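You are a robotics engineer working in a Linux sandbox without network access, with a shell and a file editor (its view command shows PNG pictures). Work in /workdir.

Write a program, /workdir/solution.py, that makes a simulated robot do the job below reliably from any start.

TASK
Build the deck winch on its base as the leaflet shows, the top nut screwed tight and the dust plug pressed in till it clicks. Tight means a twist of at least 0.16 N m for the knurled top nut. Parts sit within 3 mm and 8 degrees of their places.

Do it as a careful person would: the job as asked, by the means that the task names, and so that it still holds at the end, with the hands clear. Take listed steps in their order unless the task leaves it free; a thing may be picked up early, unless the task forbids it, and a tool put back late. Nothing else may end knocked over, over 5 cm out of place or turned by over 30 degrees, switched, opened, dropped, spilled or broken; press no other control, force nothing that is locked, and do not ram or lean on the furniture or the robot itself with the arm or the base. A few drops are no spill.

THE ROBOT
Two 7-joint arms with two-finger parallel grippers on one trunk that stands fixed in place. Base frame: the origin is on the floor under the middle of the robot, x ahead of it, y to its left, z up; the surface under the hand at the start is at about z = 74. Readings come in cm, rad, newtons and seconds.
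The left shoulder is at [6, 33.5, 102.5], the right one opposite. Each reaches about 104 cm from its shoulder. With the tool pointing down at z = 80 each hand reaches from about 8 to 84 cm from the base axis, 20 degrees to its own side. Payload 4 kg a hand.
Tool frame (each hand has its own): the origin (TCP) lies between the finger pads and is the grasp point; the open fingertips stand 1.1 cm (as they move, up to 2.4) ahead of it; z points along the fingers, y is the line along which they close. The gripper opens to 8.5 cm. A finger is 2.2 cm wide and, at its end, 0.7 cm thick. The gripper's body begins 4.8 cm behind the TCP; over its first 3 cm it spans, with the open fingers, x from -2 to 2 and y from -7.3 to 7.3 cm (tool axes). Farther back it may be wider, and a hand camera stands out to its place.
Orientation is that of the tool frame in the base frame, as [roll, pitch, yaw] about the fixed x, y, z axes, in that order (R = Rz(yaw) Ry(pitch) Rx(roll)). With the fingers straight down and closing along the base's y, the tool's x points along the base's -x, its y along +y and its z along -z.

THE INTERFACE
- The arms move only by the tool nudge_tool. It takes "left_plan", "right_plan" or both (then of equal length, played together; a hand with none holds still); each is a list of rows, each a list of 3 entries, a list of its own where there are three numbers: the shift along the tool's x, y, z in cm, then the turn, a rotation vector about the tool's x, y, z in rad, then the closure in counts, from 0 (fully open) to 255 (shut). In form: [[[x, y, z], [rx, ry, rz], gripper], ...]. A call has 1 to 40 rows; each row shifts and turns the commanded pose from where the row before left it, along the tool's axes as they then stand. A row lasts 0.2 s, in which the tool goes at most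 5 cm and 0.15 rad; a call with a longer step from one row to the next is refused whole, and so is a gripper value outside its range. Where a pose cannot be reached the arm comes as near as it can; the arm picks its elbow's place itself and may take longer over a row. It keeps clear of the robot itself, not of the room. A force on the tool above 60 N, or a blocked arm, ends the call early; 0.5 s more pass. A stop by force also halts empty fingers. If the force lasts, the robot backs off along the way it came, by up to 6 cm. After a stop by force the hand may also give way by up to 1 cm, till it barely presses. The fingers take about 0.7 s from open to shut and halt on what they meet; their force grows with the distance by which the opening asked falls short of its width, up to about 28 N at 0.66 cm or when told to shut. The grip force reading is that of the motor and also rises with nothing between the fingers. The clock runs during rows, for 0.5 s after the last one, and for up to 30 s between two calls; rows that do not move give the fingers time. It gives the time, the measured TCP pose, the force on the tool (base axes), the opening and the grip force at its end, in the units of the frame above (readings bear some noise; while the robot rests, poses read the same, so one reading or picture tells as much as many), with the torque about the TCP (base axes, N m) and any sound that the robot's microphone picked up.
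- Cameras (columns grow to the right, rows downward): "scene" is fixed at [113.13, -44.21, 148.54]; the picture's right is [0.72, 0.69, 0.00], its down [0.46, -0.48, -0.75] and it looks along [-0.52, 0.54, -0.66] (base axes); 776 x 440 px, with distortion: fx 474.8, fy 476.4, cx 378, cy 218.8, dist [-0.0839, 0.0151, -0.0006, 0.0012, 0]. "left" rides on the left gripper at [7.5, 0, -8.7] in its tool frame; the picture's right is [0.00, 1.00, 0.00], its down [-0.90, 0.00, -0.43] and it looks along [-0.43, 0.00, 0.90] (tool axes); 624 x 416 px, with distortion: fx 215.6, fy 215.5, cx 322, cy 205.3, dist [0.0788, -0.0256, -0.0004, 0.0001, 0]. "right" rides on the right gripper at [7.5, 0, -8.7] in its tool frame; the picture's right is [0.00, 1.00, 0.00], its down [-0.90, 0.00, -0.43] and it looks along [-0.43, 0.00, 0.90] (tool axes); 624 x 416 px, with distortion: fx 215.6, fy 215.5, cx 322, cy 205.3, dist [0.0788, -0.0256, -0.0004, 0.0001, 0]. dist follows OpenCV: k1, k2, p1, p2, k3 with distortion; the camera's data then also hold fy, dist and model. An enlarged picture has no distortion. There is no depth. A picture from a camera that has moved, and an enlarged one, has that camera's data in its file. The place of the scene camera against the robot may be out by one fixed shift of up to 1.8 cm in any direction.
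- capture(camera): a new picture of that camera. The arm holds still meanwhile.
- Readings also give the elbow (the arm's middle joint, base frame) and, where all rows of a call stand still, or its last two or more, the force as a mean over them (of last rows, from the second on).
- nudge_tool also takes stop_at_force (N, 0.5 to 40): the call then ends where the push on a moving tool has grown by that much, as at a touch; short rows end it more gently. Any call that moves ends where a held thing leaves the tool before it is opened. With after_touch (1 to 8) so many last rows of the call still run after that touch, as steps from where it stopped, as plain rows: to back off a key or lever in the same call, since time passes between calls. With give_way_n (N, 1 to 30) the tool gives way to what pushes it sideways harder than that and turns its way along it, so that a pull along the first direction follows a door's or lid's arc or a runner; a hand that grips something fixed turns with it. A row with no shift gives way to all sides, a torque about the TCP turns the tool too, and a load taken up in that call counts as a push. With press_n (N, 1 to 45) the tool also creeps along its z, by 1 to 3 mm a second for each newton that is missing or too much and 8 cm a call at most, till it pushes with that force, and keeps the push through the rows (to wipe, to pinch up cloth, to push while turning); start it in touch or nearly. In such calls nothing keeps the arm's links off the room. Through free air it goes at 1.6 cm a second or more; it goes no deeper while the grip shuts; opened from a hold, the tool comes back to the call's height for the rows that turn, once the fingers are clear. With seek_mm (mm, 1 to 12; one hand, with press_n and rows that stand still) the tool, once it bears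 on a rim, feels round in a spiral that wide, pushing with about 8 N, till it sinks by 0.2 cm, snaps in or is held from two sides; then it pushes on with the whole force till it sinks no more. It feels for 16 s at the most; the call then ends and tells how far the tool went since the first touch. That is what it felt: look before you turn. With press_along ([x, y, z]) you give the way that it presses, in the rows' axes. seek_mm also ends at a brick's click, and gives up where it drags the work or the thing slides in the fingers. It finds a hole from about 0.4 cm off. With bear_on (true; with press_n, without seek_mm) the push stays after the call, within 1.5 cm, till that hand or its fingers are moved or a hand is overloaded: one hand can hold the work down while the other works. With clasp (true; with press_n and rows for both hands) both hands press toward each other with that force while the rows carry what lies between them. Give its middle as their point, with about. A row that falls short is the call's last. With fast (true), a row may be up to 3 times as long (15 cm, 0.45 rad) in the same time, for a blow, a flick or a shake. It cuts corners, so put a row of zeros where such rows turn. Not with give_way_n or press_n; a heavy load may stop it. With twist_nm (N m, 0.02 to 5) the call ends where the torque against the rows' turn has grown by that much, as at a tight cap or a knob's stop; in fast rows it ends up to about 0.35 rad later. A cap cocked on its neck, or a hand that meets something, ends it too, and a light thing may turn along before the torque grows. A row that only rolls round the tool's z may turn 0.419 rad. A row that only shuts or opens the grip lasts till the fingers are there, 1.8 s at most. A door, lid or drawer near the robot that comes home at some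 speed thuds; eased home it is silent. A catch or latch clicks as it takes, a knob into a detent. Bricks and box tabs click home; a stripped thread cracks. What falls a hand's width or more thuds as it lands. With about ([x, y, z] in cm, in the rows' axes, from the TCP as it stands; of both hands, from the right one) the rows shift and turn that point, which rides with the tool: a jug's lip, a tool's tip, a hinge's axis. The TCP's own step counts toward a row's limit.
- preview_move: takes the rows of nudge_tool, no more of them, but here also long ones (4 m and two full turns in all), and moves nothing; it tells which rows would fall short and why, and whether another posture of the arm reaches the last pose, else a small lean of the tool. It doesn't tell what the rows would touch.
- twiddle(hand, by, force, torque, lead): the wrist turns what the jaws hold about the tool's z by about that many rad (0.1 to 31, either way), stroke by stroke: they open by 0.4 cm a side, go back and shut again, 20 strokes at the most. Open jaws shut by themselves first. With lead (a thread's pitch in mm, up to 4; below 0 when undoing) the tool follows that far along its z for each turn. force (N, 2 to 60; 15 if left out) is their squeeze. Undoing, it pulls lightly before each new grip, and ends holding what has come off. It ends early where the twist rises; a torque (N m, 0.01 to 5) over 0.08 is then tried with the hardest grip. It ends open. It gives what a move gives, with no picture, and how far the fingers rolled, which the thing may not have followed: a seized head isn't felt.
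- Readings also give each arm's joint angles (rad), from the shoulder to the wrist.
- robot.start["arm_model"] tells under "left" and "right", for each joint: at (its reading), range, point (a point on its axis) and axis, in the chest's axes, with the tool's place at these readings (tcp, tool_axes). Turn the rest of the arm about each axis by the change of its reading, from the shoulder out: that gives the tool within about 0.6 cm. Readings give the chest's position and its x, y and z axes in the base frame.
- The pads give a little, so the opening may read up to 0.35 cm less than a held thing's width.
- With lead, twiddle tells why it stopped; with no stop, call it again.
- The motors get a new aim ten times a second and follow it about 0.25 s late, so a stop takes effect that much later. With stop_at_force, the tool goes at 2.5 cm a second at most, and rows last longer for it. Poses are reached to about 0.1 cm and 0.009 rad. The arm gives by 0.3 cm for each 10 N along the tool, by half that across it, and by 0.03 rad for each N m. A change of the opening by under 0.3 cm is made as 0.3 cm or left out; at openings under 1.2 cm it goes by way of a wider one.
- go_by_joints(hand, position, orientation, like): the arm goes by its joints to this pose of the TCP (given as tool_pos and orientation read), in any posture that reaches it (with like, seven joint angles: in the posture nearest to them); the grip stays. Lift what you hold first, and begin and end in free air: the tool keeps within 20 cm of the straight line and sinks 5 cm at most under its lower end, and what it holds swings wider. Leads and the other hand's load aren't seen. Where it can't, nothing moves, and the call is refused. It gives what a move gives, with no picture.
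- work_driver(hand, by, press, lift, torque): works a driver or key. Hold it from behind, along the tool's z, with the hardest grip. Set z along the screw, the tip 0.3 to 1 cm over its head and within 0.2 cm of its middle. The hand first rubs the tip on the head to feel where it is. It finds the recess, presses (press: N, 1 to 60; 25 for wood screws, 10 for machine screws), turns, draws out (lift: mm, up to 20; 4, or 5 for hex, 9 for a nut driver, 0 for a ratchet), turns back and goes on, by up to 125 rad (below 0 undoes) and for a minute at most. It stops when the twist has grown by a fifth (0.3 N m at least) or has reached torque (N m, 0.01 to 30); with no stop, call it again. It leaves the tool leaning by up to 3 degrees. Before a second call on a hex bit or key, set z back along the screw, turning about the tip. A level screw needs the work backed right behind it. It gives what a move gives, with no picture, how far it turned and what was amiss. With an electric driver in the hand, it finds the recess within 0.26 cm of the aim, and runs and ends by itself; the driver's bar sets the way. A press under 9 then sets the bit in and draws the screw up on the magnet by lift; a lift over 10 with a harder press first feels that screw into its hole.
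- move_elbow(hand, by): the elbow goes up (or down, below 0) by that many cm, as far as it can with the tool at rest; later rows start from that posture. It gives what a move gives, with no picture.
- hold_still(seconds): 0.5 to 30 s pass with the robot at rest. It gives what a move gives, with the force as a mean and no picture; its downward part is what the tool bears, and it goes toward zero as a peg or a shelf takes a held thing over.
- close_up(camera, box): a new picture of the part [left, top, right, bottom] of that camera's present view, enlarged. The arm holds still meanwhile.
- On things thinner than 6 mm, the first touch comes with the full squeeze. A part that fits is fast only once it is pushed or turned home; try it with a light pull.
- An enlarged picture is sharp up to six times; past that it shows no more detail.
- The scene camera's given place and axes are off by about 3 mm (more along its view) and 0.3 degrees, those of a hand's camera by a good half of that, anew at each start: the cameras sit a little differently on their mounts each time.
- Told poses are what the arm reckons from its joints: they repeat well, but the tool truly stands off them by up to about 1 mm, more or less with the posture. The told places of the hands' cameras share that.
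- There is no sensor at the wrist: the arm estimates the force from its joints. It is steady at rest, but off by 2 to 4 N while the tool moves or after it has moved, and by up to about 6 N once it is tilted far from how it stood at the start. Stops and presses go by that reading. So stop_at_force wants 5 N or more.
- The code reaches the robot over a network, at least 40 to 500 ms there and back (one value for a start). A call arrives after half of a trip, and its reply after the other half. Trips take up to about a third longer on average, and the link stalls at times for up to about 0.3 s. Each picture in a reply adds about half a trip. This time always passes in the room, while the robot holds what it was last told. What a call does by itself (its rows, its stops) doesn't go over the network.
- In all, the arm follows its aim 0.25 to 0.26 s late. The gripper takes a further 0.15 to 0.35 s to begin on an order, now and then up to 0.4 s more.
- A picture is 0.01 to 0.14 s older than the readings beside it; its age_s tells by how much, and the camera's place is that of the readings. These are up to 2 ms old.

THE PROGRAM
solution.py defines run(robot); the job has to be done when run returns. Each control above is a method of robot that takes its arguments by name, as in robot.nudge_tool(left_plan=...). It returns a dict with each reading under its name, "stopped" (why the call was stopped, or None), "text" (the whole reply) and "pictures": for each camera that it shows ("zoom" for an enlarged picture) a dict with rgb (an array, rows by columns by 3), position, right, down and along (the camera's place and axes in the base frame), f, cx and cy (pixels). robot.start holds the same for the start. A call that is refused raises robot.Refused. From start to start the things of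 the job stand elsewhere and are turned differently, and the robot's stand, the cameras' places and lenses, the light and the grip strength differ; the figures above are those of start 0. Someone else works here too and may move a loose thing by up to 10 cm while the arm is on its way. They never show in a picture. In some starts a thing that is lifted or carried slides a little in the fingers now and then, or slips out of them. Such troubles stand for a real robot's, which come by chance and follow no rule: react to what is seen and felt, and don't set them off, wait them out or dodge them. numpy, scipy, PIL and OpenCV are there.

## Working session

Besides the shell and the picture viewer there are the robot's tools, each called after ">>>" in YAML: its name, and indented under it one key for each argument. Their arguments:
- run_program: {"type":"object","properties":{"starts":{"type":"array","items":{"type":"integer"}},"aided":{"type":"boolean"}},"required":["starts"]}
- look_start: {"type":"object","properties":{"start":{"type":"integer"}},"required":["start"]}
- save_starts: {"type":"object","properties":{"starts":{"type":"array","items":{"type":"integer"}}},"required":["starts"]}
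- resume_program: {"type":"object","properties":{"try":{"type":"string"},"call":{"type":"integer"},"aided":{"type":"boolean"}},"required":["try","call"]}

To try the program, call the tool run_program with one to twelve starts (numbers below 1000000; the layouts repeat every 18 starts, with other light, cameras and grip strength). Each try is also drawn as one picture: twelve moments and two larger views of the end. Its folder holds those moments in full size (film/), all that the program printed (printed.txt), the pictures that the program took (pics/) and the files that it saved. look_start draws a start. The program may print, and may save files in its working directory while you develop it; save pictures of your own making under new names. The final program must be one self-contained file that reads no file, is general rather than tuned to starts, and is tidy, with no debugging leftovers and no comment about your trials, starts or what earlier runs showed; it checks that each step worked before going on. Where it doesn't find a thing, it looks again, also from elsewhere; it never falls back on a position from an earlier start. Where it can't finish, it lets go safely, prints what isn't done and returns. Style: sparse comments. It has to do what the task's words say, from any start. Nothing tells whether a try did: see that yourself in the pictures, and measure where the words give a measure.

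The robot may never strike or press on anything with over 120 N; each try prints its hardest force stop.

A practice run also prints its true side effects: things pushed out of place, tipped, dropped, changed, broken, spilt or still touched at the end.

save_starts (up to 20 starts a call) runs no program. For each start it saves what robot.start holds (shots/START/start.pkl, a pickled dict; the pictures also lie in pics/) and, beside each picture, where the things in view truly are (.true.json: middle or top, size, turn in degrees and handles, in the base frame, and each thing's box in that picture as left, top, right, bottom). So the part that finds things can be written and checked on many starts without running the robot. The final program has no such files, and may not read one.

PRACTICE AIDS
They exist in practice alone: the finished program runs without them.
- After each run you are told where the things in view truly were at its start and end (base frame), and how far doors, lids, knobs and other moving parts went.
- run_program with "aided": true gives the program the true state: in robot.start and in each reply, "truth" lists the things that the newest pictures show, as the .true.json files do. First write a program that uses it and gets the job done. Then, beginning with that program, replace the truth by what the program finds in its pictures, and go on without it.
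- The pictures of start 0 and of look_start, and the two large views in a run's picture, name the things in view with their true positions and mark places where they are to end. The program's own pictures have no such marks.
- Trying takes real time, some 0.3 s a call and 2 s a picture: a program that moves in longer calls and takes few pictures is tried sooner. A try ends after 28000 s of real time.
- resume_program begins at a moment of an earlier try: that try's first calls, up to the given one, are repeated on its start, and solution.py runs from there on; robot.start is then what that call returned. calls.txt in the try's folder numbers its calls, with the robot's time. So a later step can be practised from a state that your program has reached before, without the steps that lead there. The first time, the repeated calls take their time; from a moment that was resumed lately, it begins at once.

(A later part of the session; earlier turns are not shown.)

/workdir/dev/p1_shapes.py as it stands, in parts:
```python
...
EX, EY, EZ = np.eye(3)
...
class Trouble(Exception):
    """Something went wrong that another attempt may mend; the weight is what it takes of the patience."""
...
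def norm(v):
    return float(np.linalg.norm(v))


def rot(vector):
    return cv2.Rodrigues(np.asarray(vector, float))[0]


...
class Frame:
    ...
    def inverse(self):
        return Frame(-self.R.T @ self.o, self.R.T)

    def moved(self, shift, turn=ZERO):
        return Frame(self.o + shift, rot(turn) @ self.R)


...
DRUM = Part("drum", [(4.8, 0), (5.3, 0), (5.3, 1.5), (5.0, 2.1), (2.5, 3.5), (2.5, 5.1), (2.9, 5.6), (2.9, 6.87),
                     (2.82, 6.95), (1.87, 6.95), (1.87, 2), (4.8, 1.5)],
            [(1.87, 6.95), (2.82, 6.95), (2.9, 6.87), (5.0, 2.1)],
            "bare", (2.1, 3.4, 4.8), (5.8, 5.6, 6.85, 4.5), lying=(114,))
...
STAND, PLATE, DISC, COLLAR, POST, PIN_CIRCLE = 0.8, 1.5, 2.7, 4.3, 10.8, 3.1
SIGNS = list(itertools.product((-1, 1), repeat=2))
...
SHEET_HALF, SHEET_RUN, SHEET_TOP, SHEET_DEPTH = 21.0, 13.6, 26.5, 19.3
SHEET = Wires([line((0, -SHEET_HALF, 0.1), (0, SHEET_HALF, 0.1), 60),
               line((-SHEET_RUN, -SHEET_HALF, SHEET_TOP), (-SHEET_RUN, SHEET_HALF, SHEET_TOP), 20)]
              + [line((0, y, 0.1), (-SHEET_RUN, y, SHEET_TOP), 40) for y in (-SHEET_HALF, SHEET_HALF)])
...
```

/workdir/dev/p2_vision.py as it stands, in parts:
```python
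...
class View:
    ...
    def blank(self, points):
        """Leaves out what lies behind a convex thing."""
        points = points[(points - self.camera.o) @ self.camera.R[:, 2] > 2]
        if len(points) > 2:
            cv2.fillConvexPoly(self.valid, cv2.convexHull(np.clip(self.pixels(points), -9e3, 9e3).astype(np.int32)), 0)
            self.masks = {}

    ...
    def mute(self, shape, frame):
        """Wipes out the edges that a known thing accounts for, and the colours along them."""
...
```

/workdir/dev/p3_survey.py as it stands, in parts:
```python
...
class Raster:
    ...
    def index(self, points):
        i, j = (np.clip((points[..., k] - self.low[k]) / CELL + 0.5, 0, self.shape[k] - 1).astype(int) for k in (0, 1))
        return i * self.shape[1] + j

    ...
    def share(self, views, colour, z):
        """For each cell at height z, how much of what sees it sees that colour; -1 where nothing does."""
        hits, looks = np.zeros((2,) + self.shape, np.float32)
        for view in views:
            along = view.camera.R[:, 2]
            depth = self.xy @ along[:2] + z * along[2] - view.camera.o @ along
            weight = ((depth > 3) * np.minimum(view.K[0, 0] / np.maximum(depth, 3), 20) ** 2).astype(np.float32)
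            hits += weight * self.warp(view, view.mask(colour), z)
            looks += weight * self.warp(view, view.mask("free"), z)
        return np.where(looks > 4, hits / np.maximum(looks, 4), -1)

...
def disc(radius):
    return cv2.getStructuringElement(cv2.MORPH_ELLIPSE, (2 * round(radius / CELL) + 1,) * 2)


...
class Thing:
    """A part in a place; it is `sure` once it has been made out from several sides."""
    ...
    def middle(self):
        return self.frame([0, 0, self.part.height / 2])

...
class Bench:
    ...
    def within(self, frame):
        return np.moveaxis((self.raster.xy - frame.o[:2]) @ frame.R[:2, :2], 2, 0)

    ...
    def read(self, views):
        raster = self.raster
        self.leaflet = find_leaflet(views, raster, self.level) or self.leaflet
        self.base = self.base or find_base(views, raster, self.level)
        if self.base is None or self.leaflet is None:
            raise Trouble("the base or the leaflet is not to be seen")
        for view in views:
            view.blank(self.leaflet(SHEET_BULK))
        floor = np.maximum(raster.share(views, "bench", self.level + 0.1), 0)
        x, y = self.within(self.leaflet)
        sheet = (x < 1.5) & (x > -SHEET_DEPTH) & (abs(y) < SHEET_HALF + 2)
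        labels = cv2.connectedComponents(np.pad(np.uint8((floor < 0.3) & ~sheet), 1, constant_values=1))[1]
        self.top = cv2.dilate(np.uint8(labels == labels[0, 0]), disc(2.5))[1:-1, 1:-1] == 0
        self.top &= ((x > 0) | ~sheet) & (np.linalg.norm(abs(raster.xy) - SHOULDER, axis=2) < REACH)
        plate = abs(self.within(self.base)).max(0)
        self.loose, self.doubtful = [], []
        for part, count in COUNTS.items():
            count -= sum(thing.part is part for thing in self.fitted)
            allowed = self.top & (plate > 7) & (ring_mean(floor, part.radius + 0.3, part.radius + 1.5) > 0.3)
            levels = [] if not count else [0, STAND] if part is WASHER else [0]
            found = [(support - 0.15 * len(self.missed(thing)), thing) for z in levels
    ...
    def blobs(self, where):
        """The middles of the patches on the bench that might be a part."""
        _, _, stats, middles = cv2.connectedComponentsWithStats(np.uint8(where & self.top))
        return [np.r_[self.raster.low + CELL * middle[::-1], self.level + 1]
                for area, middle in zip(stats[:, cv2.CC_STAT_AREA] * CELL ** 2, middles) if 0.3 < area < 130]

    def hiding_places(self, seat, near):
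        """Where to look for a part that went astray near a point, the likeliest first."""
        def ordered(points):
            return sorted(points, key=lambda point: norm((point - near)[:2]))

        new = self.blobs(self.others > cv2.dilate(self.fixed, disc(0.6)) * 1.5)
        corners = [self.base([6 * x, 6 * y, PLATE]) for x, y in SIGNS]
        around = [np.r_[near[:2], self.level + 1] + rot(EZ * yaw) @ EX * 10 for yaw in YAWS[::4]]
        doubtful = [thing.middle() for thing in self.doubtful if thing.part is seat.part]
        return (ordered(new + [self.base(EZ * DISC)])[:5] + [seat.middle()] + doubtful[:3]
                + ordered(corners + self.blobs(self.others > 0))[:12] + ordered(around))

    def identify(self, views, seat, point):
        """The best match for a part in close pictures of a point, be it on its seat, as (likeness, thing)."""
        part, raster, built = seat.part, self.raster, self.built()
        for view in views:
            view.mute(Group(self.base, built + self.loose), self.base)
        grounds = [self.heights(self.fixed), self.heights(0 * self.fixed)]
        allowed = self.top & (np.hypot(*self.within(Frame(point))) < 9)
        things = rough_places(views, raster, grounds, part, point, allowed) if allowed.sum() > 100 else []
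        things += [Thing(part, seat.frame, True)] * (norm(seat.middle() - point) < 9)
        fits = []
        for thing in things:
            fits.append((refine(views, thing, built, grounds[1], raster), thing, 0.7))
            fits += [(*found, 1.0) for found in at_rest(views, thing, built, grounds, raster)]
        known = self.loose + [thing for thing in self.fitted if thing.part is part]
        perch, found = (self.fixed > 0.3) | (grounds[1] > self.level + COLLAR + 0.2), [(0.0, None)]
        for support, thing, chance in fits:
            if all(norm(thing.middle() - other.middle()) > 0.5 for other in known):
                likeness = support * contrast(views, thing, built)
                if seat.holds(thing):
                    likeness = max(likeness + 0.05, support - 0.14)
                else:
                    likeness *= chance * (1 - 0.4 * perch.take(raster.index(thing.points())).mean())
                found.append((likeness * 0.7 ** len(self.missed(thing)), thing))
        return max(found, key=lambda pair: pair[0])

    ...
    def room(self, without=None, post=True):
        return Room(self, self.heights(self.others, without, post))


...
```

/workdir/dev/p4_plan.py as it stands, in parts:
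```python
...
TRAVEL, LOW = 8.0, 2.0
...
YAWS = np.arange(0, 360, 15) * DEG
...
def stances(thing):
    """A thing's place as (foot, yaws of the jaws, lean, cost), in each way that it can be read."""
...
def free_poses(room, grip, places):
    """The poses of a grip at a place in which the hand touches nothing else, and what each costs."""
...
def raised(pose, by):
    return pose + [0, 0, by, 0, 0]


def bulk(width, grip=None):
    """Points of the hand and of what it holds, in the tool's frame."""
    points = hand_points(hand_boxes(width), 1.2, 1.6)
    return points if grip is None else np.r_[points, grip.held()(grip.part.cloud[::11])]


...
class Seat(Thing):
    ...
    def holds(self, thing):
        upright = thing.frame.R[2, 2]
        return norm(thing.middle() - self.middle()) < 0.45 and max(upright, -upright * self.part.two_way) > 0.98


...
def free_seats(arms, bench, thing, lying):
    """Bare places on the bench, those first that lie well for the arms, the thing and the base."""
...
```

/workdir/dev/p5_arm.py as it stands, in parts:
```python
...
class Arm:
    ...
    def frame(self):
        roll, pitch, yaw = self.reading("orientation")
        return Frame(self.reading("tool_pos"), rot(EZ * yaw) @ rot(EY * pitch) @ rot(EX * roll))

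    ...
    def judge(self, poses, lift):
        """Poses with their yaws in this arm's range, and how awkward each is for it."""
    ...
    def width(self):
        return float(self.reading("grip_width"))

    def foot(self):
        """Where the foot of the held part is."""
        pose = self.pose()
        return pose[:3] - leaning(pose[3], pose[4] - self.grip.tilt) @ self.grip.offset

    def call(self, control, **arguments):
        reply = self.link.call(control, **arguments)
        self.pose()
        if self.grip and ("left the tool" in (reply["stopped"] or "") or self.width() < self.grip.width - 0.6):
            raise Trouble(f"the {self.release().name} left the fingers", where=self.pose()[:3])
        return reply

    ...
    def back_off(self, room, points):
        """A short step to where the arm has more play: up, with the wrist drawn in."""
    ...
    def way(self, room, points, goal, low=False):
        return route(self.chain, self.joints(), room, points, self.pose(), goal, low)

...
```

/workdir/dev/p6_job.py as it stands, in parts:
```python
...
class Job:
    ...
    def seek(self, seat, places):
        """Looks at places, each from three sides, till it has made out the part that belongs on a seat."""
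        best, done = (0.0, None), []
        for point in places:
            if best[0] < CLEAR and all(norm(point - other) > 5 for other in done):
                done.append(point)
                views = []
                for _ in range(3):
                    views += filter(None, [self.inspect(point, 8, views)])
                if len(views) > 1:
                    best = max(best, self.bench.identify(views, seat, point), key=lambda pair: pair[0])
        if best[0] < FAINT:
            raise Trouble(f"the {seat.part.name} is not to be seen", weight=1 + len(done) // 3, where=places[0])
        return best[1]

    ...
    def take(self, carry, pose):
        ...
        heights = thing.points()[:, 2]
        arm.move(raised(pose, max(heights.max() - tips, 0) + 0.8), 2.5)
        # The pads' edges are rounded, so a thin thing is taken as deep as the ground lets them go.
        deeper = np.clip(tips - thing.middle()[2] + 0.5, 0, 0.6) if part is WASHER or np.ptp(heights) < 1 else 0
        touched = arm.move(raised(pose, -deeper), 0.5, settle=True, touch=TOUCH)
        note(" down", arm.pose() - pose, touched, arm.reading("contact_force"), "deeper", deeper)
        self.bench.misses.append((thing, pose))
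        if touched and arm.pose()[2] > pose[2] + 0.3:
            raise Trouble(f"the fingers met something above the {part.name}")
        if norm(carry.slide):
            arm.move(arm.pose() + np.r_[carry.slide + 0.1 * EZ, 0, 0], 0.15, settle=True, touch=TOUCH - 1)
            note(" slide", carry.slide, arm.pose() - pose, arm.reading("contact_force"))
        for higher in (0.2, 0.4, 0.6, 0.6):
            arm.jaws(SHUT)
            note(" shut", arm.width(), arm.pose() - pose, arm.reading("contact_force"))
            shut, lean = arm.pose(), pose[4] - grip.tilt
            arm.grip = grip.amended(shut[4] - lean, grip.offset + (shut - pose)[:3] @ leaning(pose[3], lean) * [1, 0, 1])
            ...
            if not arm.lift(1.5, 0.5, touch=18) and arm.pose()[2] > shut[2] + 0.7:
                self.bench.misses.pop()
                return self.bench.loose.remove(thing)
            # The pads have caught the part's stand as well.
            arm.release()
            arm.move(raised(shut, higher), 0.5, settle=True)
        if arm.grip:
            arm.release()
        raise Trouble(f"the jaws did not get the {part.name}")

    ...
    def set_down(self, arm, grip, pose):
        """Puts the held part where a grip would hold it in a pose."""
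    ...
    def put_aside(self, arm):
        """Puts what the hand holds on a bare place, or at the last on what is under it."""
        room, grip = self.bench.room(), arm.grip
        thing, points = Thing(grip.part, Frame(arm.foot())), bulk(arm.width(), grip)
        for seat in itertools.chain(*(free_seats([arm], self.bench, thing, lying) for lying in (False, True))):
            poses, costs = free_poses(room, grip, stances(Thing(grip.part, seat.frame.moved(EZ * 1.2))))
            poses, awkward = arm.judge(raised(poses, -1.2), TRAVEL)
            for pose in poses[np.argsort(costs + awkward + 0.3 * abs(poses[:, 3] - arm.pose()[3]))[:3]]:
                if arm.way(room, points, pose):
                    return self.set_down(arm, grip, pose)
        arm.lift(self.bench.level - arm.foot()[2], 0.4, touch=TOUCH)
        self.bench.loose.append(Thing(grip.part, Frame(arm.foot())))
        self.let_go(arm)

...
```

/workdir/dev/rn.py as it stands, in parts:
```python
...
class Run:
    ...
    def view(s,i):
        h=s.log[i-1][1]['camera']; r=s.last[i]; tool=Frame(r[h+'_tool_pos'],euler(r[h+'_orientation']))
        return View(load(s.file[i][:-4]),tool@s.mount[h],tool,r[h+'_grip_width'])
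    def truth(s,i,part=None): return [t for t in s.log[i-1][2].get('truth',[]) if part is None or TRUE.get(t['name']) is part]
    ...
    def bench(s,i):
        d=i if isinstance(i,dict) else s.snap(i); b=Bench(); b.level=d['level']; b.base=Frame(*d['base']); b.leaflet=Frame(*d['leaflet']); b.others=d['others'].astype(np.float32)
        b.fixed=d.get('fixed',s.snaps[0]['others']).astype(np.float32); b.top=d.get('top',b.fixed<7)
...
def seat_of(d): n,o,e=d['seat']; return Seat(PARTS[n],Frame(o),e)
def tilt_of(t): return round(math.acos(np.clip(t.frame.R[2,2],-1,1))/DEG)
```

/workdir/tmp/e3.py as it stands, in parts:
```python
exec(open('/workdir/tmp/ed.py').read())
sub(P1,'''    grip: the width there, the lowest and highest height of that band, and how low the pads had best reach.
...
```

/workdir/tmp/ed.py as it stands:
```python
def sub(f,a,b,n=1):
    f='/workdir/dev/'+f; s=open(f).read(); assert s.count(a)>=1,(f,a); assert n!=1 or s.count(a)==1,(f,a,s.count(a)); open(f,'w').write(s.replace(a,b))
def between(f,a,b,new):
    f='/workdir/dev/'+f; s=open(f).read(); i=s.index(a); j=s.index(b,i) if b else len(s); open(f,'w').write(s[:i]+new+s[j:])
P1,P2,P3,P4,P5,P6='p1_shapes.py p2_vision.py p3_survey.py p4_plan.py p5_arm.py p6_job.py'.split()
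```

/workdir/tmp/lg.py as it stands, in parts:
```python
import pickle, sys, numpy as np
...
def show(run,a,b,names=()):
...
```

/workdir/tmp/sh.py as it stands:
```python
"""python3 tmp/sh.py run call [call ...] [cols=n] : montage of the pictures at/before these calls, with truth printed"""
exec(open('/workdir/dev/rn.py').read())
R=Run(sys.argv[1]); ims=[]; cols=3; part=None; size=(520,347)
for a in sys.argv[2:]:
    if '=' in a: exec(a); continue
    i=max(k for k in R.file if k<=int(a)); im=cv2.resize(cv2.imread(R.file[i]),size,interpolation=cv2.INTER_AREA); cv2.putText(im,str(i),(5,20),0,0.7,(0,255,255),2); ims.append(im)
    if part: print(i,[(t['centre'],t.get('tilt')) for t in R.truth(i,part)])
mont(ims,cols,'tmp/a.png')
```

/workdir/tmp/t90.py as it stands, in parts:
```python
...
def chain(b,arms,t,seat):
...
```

```bash
cd /workdir && python3 - <<'E'
exec(open('/workdir/dev/rn.py').read())
R=Run('028_start67'); last=None
for i,(n,k,r,p) in enumerate(R.log,1):
    if p:
        t=[tuple(x['centre']) for x in R.truth(i,DRUM)]
        if t and t!=last: print(i,t); last=t
        if t: seen=i; 
        if t and 370<i<460: print('  seen',i,end='')
E
python3 tmp/lg.py 028_start67 408 416; python3 tmp/sh.py 028_start67 76 78 80 98 101 103 376 379 386
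```

```text
4 [(47.7, -8.6, 77.5)]
123 [(47.2, -3.5, 77.5)]
  seen 372  seen 374  seen 376  seen 379  seen 387  seen 394  seen 397  seen 400  seen 405  seen 420  seen 421  seen 423  seen 424  seen 426  seen 427  seen 429  seen 430  seen 433  seen 434  seen 436  seen 437  seen 439  seen 440  seen 442  seen 443  seen 446  seen 449  seen 451  seen 455408 nudge r 1 t1137.6(+2.3) [35.04 -6.81 76.29] w 0.81 F [-3.9 -4.7  6.9]   
409 nudge r 4 t1139.2(+1.6) [35.12 -6.77 77.61] w 0.81 F [-2.2 -4.8  0.6]   
410 nudge r 3 t1140.6(+1.4) [35.1  -6.76 78.63] w 0.81 F [-2.4 -4.6  0.6]   
411 nudge r 9 t1143.2(+2.6) [ 46.43 -13.84  80.02] w 0.81 F [-3.3 -1.8  0.1]   
412 nudge r 4 t1144.8(+1.6) [ 46.41 -13.85  80.23] w 0.81 F [-2.  -2.2  1. ]   
413 nudge r 8 t1147.2(+2.4) [ 51.64 -13.99  80.35] w 1.88 F [-0.7 -1.1  0.7]   
414 nudge r 3 t1149.3(+2.1) [ 50.37 -14.56  82.98] w 1.88 F [-1.4  0.  -0.2]   
415 nudge r 3 t1150.9(+1.6) [ 50.31 -14.53  84.45] w 1.88 F [-1.2 -1.   0.5]   
416 nudge r 31 t1157.8(+6.9) [ 42.06 -46.98 106.01] w 1.88 F [-1.3 -1.8  0.9]   
```

View /workdir/tmp/a.png

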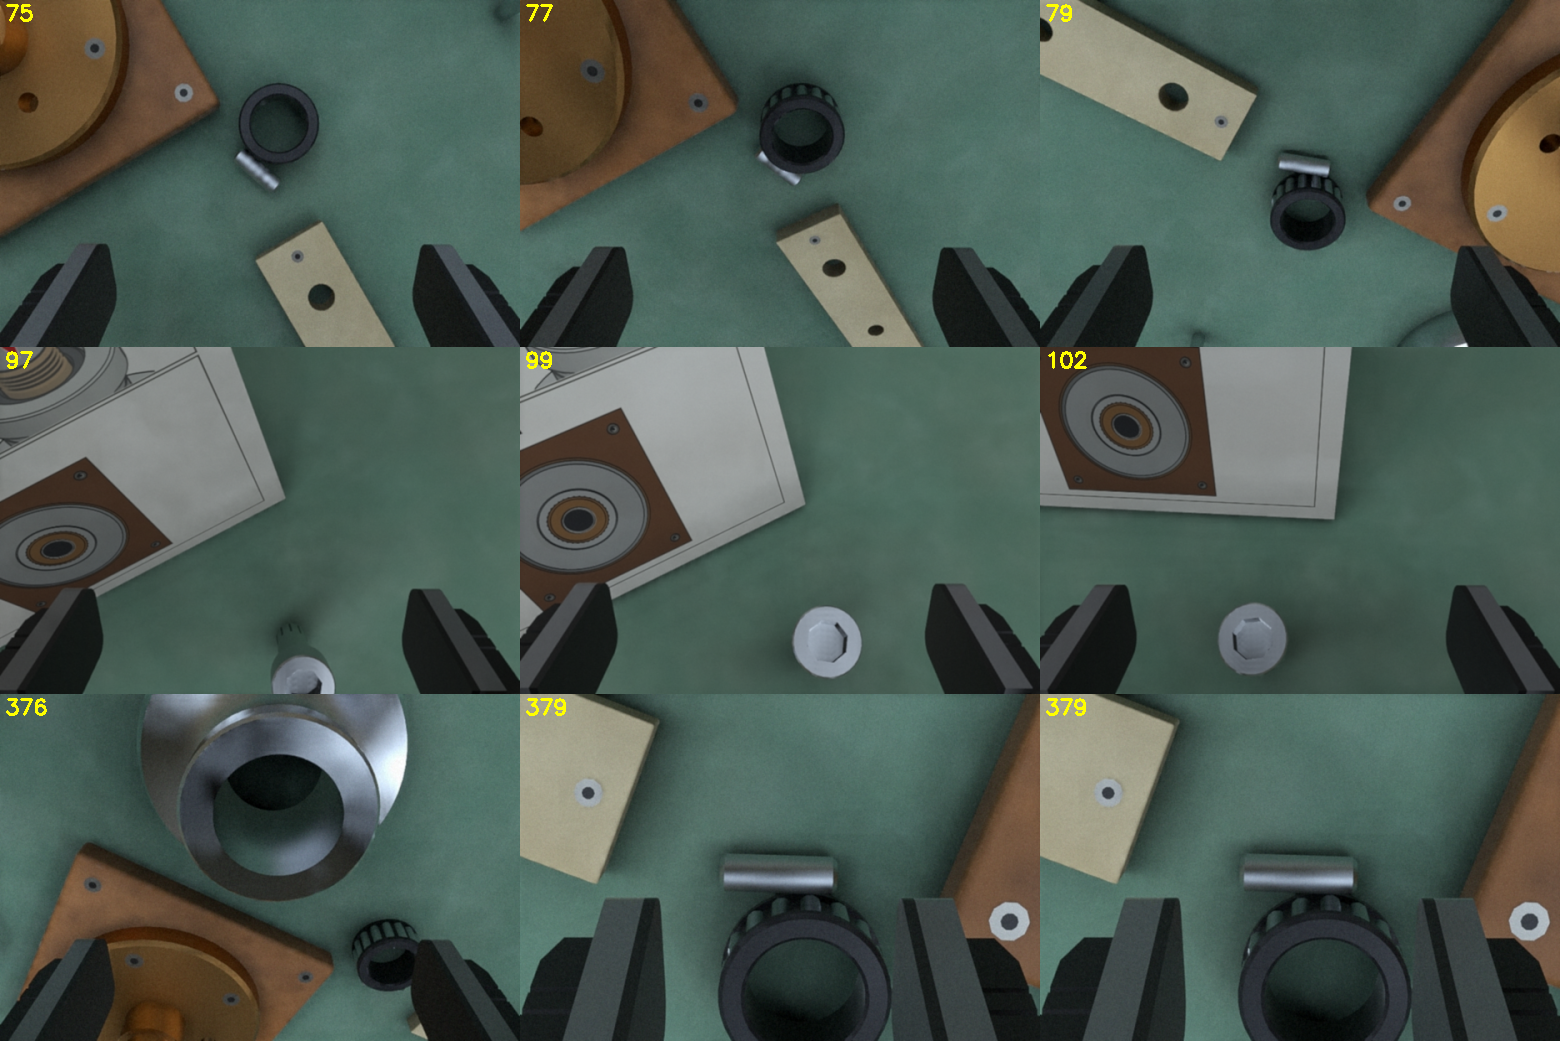

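```bash
cd /workdir && python3 tmp/lg.py 028_start67 113 124 | cut -c1-110; python3 - <<'E'
exec(open('/workdir/tmp/ed.py').read())
between(P3,'''        def ordered(points):''','''    def identify(''','''        new = self.blobs(self.others > cv2.dilate(self.fixed, disc(0.6)) * 1.5)
        doubtful = [thing.middle() for thing in self.doubtful if thing.part is seat.part]
        below = np.r_[near[:2], self.level + 1]
        around = [below + rot(EZ * yaw) @ EX * 10 for yaw in YAWS[::4]]
        corners = [self.base([6 * x, 6 * y, PLATE]) for x, y in SIGNS]
        kinds = [(new, 0, 0.4), ([self.base(EZ * DISC), seat.middle()] + doubtful[:3], 4, 0.3),
                 ([below] + around + corners, 5, 1), (self.blobs(self.others > 0), 12, 1)]
        ranked = [(cost + rate * norm((point - near)[:2]), point) for points, cost, rate in kinds for point in points]
        return [point for _, point in sorted(ranked, key=lambda pair: pair[0])[:26]]

''')
sub(P3,'''        for view in views:
            view.mute(Group''','''        for view in views:
            view.blank(self.leaflet(SHEET.all[0]))
            view.mute(Group''')
sub(P6,'''                    best = max(best, self.bench.identify(views, seat, point), key=lambda pair: pair[0])
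''','''                    likeness, thing = self.bench.identify(views, seat, point)
                    best = max(best, (likeness * 0.98 ** (len(done) - 1), thing), key=lambda pair: pair[0])
''')
sub(P6,'''raise Trouble(f"the fingers met something above the {part.name}")''','''raise Trouble(f"the fingers met something above the {part.name}", where=thing.middle())''')
sub(P6,'''raise Trouble(f"the jaws did not get the {part.name}")''','''raise Trouble(f"the jaws did not get the {part.name}", where=thing.middle())''')
sub(P6,'''        room, grip = self.bench.room(), arm.grip
        thing, points = Thing(grip.part, Frame(arm.foot())), bulk(arm.width(), grip)
        for seat in itertools.chain(*(free_seats([arm], self.bench, thing, lying) for lying in (False, True))):
            poses, costs = free_poses(room, grip, stances(Thing(grip.part, seat.frame.moved(EZ * 1.2))))
            poses, awkward = arm.judge(raised(poses, -1.2), TRAVEL)
            for pose in poses[np.argsort(costs + awkward + 0.3 * abs(poses[:, 3] - arm.pose()[3]))[:3]]:
                if arm.way(room, points, pose):
                    return self.set_down(arm, grip, pose)
''','''        room, grip = self.bench.room(), arm.grip
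        thing, points = Thing(grip.part, Frame(arm.foot())), bulk(arm.width(), grip)
        for _ in range(3):
            for seat in itertools.chain(*(free_seats([arm], self.bench, thing, lying) for lying in (False, True))):
                poses, costs = free_poses(room, grip, stances(Thing(grip.part, seat.frame.moved(EZ * 1.2))))
                poses, awkward = arm.judge(raised(poses, -1.2), TRAVEL)
                for pose in poses[np.argsort(costs + awkward + 0.3 * abs(poses[:, 3] - arm.pose()[3]))[:3]]:
                    if arm.way(room, points, pose):
                        return self.set_down(arm, grip, pose)
            arm.back_off(room, points)
''')
E
cat > tmp/t94.py <<'E'
"""replay recorded identify calls: run [from to]"""
exec(open('/workdir/dev/rn.py').read())
cv2.setNumThreads(1)
for a in sys.argv[1:]:
    run,calls=a.split(':'); R=Run(run)
    for sn in R.snaps:
        if sn['label']=='identify' and (calls=='' or sn['call'] in eval(calls+',')):
            b=R.bench(sn); seat=seat_of(sn); t0=time.time(); like,t=b.identify([R.view(c) for c in sn['views']],seat,sn['point'])
            true={tuple(x['centre']) for c in sn['views'] for x in R.truth(c,seat.part)}
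            err=t and min([norm(t.middle()-np.array(c)) for c in true] or [99])
            print(run[4:],sn['call'],seat.part.name,'%.2f'%like,t and t.middle().round(1),t and tilt_of(t),'err',err and round(err,2),'holds' if t and seat.holds(t) else '','%ds'%(time.time()-t0),flush=True)
E
(timeout 550 python3 tmp/t94.py 028_start67:80,103,205,227,281,401 > tmp/o1.txt 2>&1 &
timeout 550 python3 tmp/t94.py 028_start62:80,148,181,189 028_start64:79,158 > tmp/o2.txt 2>&1; wait); cat tmp/o1.txt tmp/o2.txt
```

```text
113 close l []
114 move_ l 0 t278.3(+2.5) [68.06  5.74 84.82] w 8.53 F [ 0.6 -2.1  0. ]   {'left hand out of reach, approache
115 nudge l 10 t287.4(+9.1) [55.64 16.62 83.99] w 8.53 F [ 2.  -0.2  0.3]   
116 close l []
117 nudge l 9 t290.4(+3.0) [55.66 21.5  84.24] w 8.53 F [ 0.3 -2.1 -2.7]   
118 close l []
119 nudge l 25 t296.8(+6.4) [56.41 18.35 84.19] w 8.53 F [ 2.2 -0.6 -0.9]   
120 close l []
121 move_ l 0 t298.8(+2.0) [56.42 18.35 84.22] w 8.53 F [ 0.5 -2.6  0.2]   {'left hand out of reach, approache
122 nudge l 12 t308.4(+9.6) [53.15 -6.49 84.29] w 8.53 F [ 1.3  0.4 -3.2]   
123 close l []
124 nudge l 18 t313.5(+5.1) [56.92 -6.52 84.83] w 8.53 F [ 0.4 -2.2 -1. ]   
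start67 80 gear pin 0.10 [55.3  8.5 74.5] 90 err 0.19  5s
start67 103 gear pin 0.15 [ 85.7 -29.6  74.6] 90 err 48.74  4s
start67 205 gear pin 0.14 [ 85.7 -13.7  74.5] 90 err 27.97  4s
start67 227 gear pin 0.18 [ 85.7 -13.7  74.5] 90 err 28.01  4s
start67 281 gear pin 0.12 [55.3  8.5 74.5] 90 err 0.23  5s
start67 401 gear pin 0.15 [36.  -8.9 74.5] 90 err 0.3  5s
start62 80 gear pin 0.16 [63.2 -1.  74.5] 90 err 0.19  5s
start62 148 gear pin 0.13 [73.4 -6.1 74.9] 89 err 11.08  5s
start62 181 gear pin 0.18 [73.4 -6.  75.5] 90 err 11.06  5s
start62 189 gear pin 0.16 [64.2 -0.3 74.5] 90 err 0.3  5s
start64 79 gear pin 0.20 [59.4 12.1 74.5] 90 err 0.19  5s
start64 158 gear pin 0.18 [57.1 -3.  74.5] 90 err 0.13  5s
```

```bash
cd /workdir && python3 - <<'E'
exec(open('/workdir/tmp/ed.py').read())
sub(P3,'''            view.blank(self.leaflet(SHEET.all[0]))
''','')
E
python3 - <<'E'
exec(open('/workdir/dev/rn.py').read())
for run,pts in (('028_start67',[(85.07,-20.74,75.45),(85,-22.06,75.46),(85.21,-18.5,75.32),(85.24,-19.11,74.45),(85.04,-21.95,74.45),(85.7,-29.6,74.6),(85.7,-13.7,74.5)]),('028_start62',[(75.35,-14.77,74.95),(73.4,-6.1,74.9)]),('028_start60',[(82.63,-27.66,75.66)])):
    R=Run(run); b=R.bench(R.snaps[-1]); print(b.leaflet.inverse()(pts).round(2))
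E
```

```text
[[ 0.86 11.91  1.4 ]
 [ 0.9  13.23  1.41]
 [ 0.77  9.67  1.27]
 [ 0.73 10.27  0.4 ]
 [ 0.86 13.12  0.4 ]
 [ 0.01 20.75  0.55]
 [ 0.4   4.86  0.45]]
[[  0.09 -10.84   0.83]
 [  0.02 -19.73   0.78]]
[[ 0.36 12.06  1.64]]
```

```bash
cd /workdir && python3 - <<'E'
exec(open('/workdir/dev/rn.py').read())
for d in sorted(glob.glob('runs/02[568]_*')):
    R=Run(d[5:]); T=[t for i in R.file for t in R.truth(i) if t['name']=='winch leaflet']
    seen=[]
    for sn in R.snaps:
        f=Frame(*sn['leaflet'])
        if T:
            v=tuple(f.inverse()(T[0]['centre'])[:2].round(1))
            if v not in seen: seen.append(v)
    print(d[5:],' '.join('%.1f/%.1f'%v for v in seen[:6]), '| moved', T and round(norm(np.subtract(T[-1]['centre'],T[0]['centre'])),1))
E
```

```text
025_start36 -9.6/-0.1 | moved 0.0
025_start37 -9.5/0.0 | moved 0.0
025_start38 -9.6/-0.1 | moved 0.0
025_start39 -9.3/-0.1 | moved 0.0
025_start40 -9.3/0.1 | moved 0.0
025_start41 -9.7/0.0 | moved 0.0
025_start42 -9.4/0.1 -9.4/0.0 | moved 0.0
025_start43 -9.4/0.1 -9.5/0.0 | moved 0.0
025_start44 -9.7/0.1 -9.6/0.1 | moved 0.0
025_start45 -9.3/-0.0 | moved 0.0
025_start46 -9.6/0.1 -9.7/0.0 | moved 0.0
025_start47 -9.4/-0.1 | moved 0.0
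026_start48 -9.4/0.0 -9.5/0.0 | moved 0.0
026_start49 -8.9/0.4 -8.9/0.2 -9.3/0.0 | moved 0.0
026_start50 -9.6/0.2 -9.4/0.2 -9.4/-0.1 -9.5/0.3 -9.5/0.2 -9.5/-0.1 | moved 0.0
026_start51 -9.5/-0.1 -9.5/0.0 -9.4/-0.1 -9.6/-0.0 | moved 0.0
026_start52 -9.6/0.2 -9.6/-0.0 -9.7/0.0 -8.4/0.3 -8.4/0.1 -8.3/0.3 | moved 1.3
026_start53 -9.4/0.1 -9.5/0.0 | moved 0.0
026_start54 -9.5/-0.0 -9.4/-0.1 -9.5/0.1 -9.5/-0.1 | moved 0.0
026_start55 -9.4/0.2 -9.5/0.2 -9.5/0.1 -9.4/0.1 | moved 0.0
026_start56 -9.7/0.0 -9.7/0.1 -9.7/0.2 -9.5/-0.3 | moved 0.0
026_start57 -9.3/0.0 -9.2/0.0 | moved 0.0
026_start58 -9.3/0.1 -9.3/0.0 | moved 0.0
026_start59 -9.6/-0.0 -9.7/0.2 -9.7/0.0 | moved 0.0
028_start60 -9.6/-0.2 -9.6/-0.1 -9.5/-0.2 | moved 0.0
028_start61 -9.2/0.1 -9.3/0.1 | moved 0.0
028_start62 -9.5/0.1 -9.4/0.0 | moved 0.0
028_start63 -9.4/0.0 -9.4/0.1 -9.3/0.0 | moved 0.0
028_start64 -9.8/-0.1 -9.7/0.1 | moved 0.0
028_start65 -9.3/0.0 -9.4/0.0 | moved 0.0
028_start66 -9.4/0.1 | moved 0.0
028_start67 -9.4/0.1 -9.0/0.3 -8.9/0.2 | moved 0.6
```

```bash
cd /workdir && python3 - <<'E'
exec(open('/workdir/tmp/ed.py').read())
sub(P3,'''        perch, found = (self.fixed > 0.3) | (grounds[1] > self.level + COLLAR + 0.2), [(0.0, None)]
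''','''        x, y = self.within(self.leaflet)
        unlikely = (self.fixed > 0.3) | (grounds[1] > self.level + COLLAR + 0.2) | (x < 0.8) & (abs(y) < SHEET_HALF + 1)
        found = [(0.0, None)]
''')
sub(P3,"0.4 * perch.take","0.4 * unlikely.take")
E
(timeout 550 python3 tmp/t94.py 028_start67:80,103,205,227 > tmp/o1.txt 2>&1 &
timeout 550 python3 tmp/t94.py 028_start62:148,181 028_start60:167,150 > tmp/o2.txt 2>&1; wait); cat tmp/o1.txt tmp/o2.txt
cat > tmp/t95.py <<'E'
"""order of hiding places at recorded searches: rank of the first place within 8 cm of the truth"""
exec(open('/workdir/dev/rn.py').read())
import re
for d in sorted(glob.glob('runs/02[68]_*')):
    R=Run(d[5:]); out=[]
    drops=[(int(l[1:l.index(']')]),np.array(re.findall(r'\[([^\]]*)\]',l)[-1].split(),float)) for l in R.notes if 'TROUBLE' in l and ('induced' in l or 'left the fingers' in l)]
    for k,(c,near) in enumerate(drops):
        end=drops[k+1][0] if k+1<len(drops) else 9999
        sns=[s for s in R.snaps if s['label']=='identify' and c<s['call']<min(c+50,end)]
        if not sns: continue
        sn=sns[0]; b=R.bench(sn); seat=seat_of(sn)
        true={tuple(x['centre']) for i in R.file if c<i<=sn['call'] for x in R.truth(i,seat.part)}
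        true=[np.array(t) for t in true if all(norm(np.array(t)-o.middle())>1 for o in b.loose+b.fitted if o.part is seat.part)]
        if not true: continue
        done=[]
        for p in b.hiding_places(seat,near):
            if all(norm(p-o)>5 for o in done): done.append(p)
        r=[i for i,p in enumerate(done) if norm((p-true[0])[:2])<8]
        out.append('%s:%s/%d(%.0f)'%(seat.part.name[-5:],r[0] if r else '-',len(done),norm((true[0]-near)[:2])))
    print(d[5:],*out)
E
python3 tmp/t95.py
```

```text
start67 80 gear pin 0.10 [55.3  8.5 74.5] 90 err 0.19  6s
start67 103 gear pin 0.11 [ 85.1 -20.7  75.4] 62 err 41.81  5s
start67 205 gear pin 0.10 [ 85.  -22.1  75.5] 81 err 32.61  4s
start67 227 gear pin 0.10 [ 85.  -22.4  75.3] 85 err 32.89  4s
start62 148 gear pin 0.05 [ 75.4 -14.8  74.9] 90 err 14.73  5s
start62 181 gear pin 0.11 [64.2 -0.4 74.5] 90 err 0.38  5s
start60 150 gear pin 0.09 [34.  51.4 75.3] 0 err 66.57  4s
start60 167 gear pin 0.05 [ 82.6 -27.7  75.7] 50 err 15.1  5s
026_start48 r pin:0/11(5) gear:0/10(5) aring:0/11(10) aring:3/13(13) shaft:3/12(17)  plug:0/13(5)
026_start49 r pin:0/11(1) shaft:0/11(10)
026_start50 r pin:0/10(3) r pin:0/13(7) drum:1/10(18)
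026_start51 r pin:0/12(3) r pin:0/11(7) shaft:2/12(15)  plug:0/12(6)
026_start52 gear:0/15(5) drum:1/12(23)
026_start53 r pin:0/12(4) shaft:0/12(3)  plug:-/12(17)
026_start54 r pin:0/13(6) r pin:0/11(8)
026_start55 r pin:0/12(3) r pin:0/12(8) shaft:0/13(9)
026_start56 shaft:2/12(15) drum:0/14(5)
026_start57 aring:-/10(143) shaft:3/12(16)
026_start58 r pin:0/11(5)  plug:-/12(21)
026_start59 r pin:0/10(5) shaft:8/12(10) p nut:1/11(1)  plug:0/15(5)
028_start60 r pin:3/10(9)
028_start61 r pin:0/11(4) r pin:0/12(6)
028_start62 r pin:0/14(3) r pin:1/12(8)
028_start63 r pin:0/11(1)
028_start64 r pin:0/14(0) r pin:4/14(10)
028_start65
028_start66 r pin:0/11(5) r pin:0/12(6)
028_start67 r pin:0/12(2) r pin:0/14(4)
```

```bash
cd /workdir; ls; ls dev bak; wc -l dev/p*.py; cat dev/h_pins.py dev/h_drop.py; cat dev/build.py
```

```text
bak
dev
pics
runs
shots
solution.py
start0
tmp
bak:
dev_ctx4
dev_ctx5
dev_ctx6
dev_r025
dev_r026
dev_r027
dev_r028
final_r027.py

dev:
build.py
collect.py
h_drop.py
h_elbow.py
h_pins.py
h_skip.py
hooks.py
meas.py
off.py
p1_shapes.py
p2_vision.py
p3_survey.py
p4_plan.py
p5_arm.py
p6_job.py
rn.py
x_base.py
x_phys.py
  257 dev/p1_shapes.py
  180 dev/p2_vision.py
  389 dev/p3_survey.py
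  382 dev/p4_plan.py
  192 dev/p5_arm.py
  406 dev/p6_job.py
 1806 total
# practice only: the pins alone, each dropped once
PATIENCE, DROP_SHARE = 5, {0: 1, 1: 1}
del STEPS[2:]
# practice only: opens the fingers part way through a carry, once per step; a step that fails is skipped
RNG, DROPPED = [None], set()
@hook(Job, "insert")
def _(inner, s, carry):
    if RNG[0] is None: RNG[0] = np.random.default_rng(int(s.bench.base.o[0] * 1e6) % 100000)
    rng, arm = RNG[0], carry.arm
    first = s.done not in DROPPED; DROPPED.add(s.done)
    if not first or rng.random() > DROP_SHARE.get(s.done, 0): return inner(s, carry)
    seat = carry.seat; hover = seat.frame.o + EZ * (seat.entry + 0.9)
    way = arm.way(s.bench.room(), bulk(arm.width(), arm.grip), arm.grip.pose(hover + (hover - s.bench.base.o) * [1, 1, 0], carry.put[3]), True)
    if not way: return inner(s, carry)
    way = way[0]; k = int(len(way) * rng.random() ** 0.8) + 1
    arm.move(way[0], 2.5); arm.move(way[:k], 2.5)
    tip = rng.uniform(-0.3, 0.3); off = np.array([0, 0, 1.5 * abs(tip), 0, tip])
    rest = way[k - 1:k + 3] + off
    if arm.chain.span(rest).max() > STRETCH: rest = rest - off
    arm.move(rest[0])
    note("DROP", seat.part.name, "from", arm.foot() - s.bench.base.o, "tip", tip / DEG)
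    grip, arm.grip = arm.grip, None; arm.open_to(grip.opening); arm.move(rest, 2.5, settle=True)
    raise Trouble("induced drop", where=arm.pose()[:3])
@hook(Job, "persist")
def _(inner, s, action, *a):
    try: return inner(s, action, *a)
    except GiveUp:
        note("SKIPPED", STEPS[s.done].part.name); print("SKIPPED", STEPS[s.done].part.name)
        s.withdraw()
        if action == s.fit_part:
            step = a[0]
            s.bench.fitted.append(Seat(step.part, Frame(s.bench.base([0, step.y, step.home])), step.entry - step.home))
PATIENCE, DROP_SHARE = 8, {0: 1, 1: 0.6, 2: .2, 3: .2, 4: .4, 5: .2, 6: .2, 7: .2, 8: 0.7, 9: .2, 10: .2, 11: 0.7}
import glob, sys, re
src = "".join(open(f).read() for f in sorted(glob.glob('/workdir/dev/p[0-9]_*.py')))
if 'final' in sys.argv: src = "".join(l for l in src.splitlines(True) if not l.lstrip().startswith('note('))
else: src += open('/workdir/dev/hooks.py').read() + "".join(open(f).read() for f in sys.argv[1:])
compile(src, 'solution.py', 'exec'); open('/workdir/solution.py', 'w').write(src); print(len(src.splitlines()), 'lines')
```

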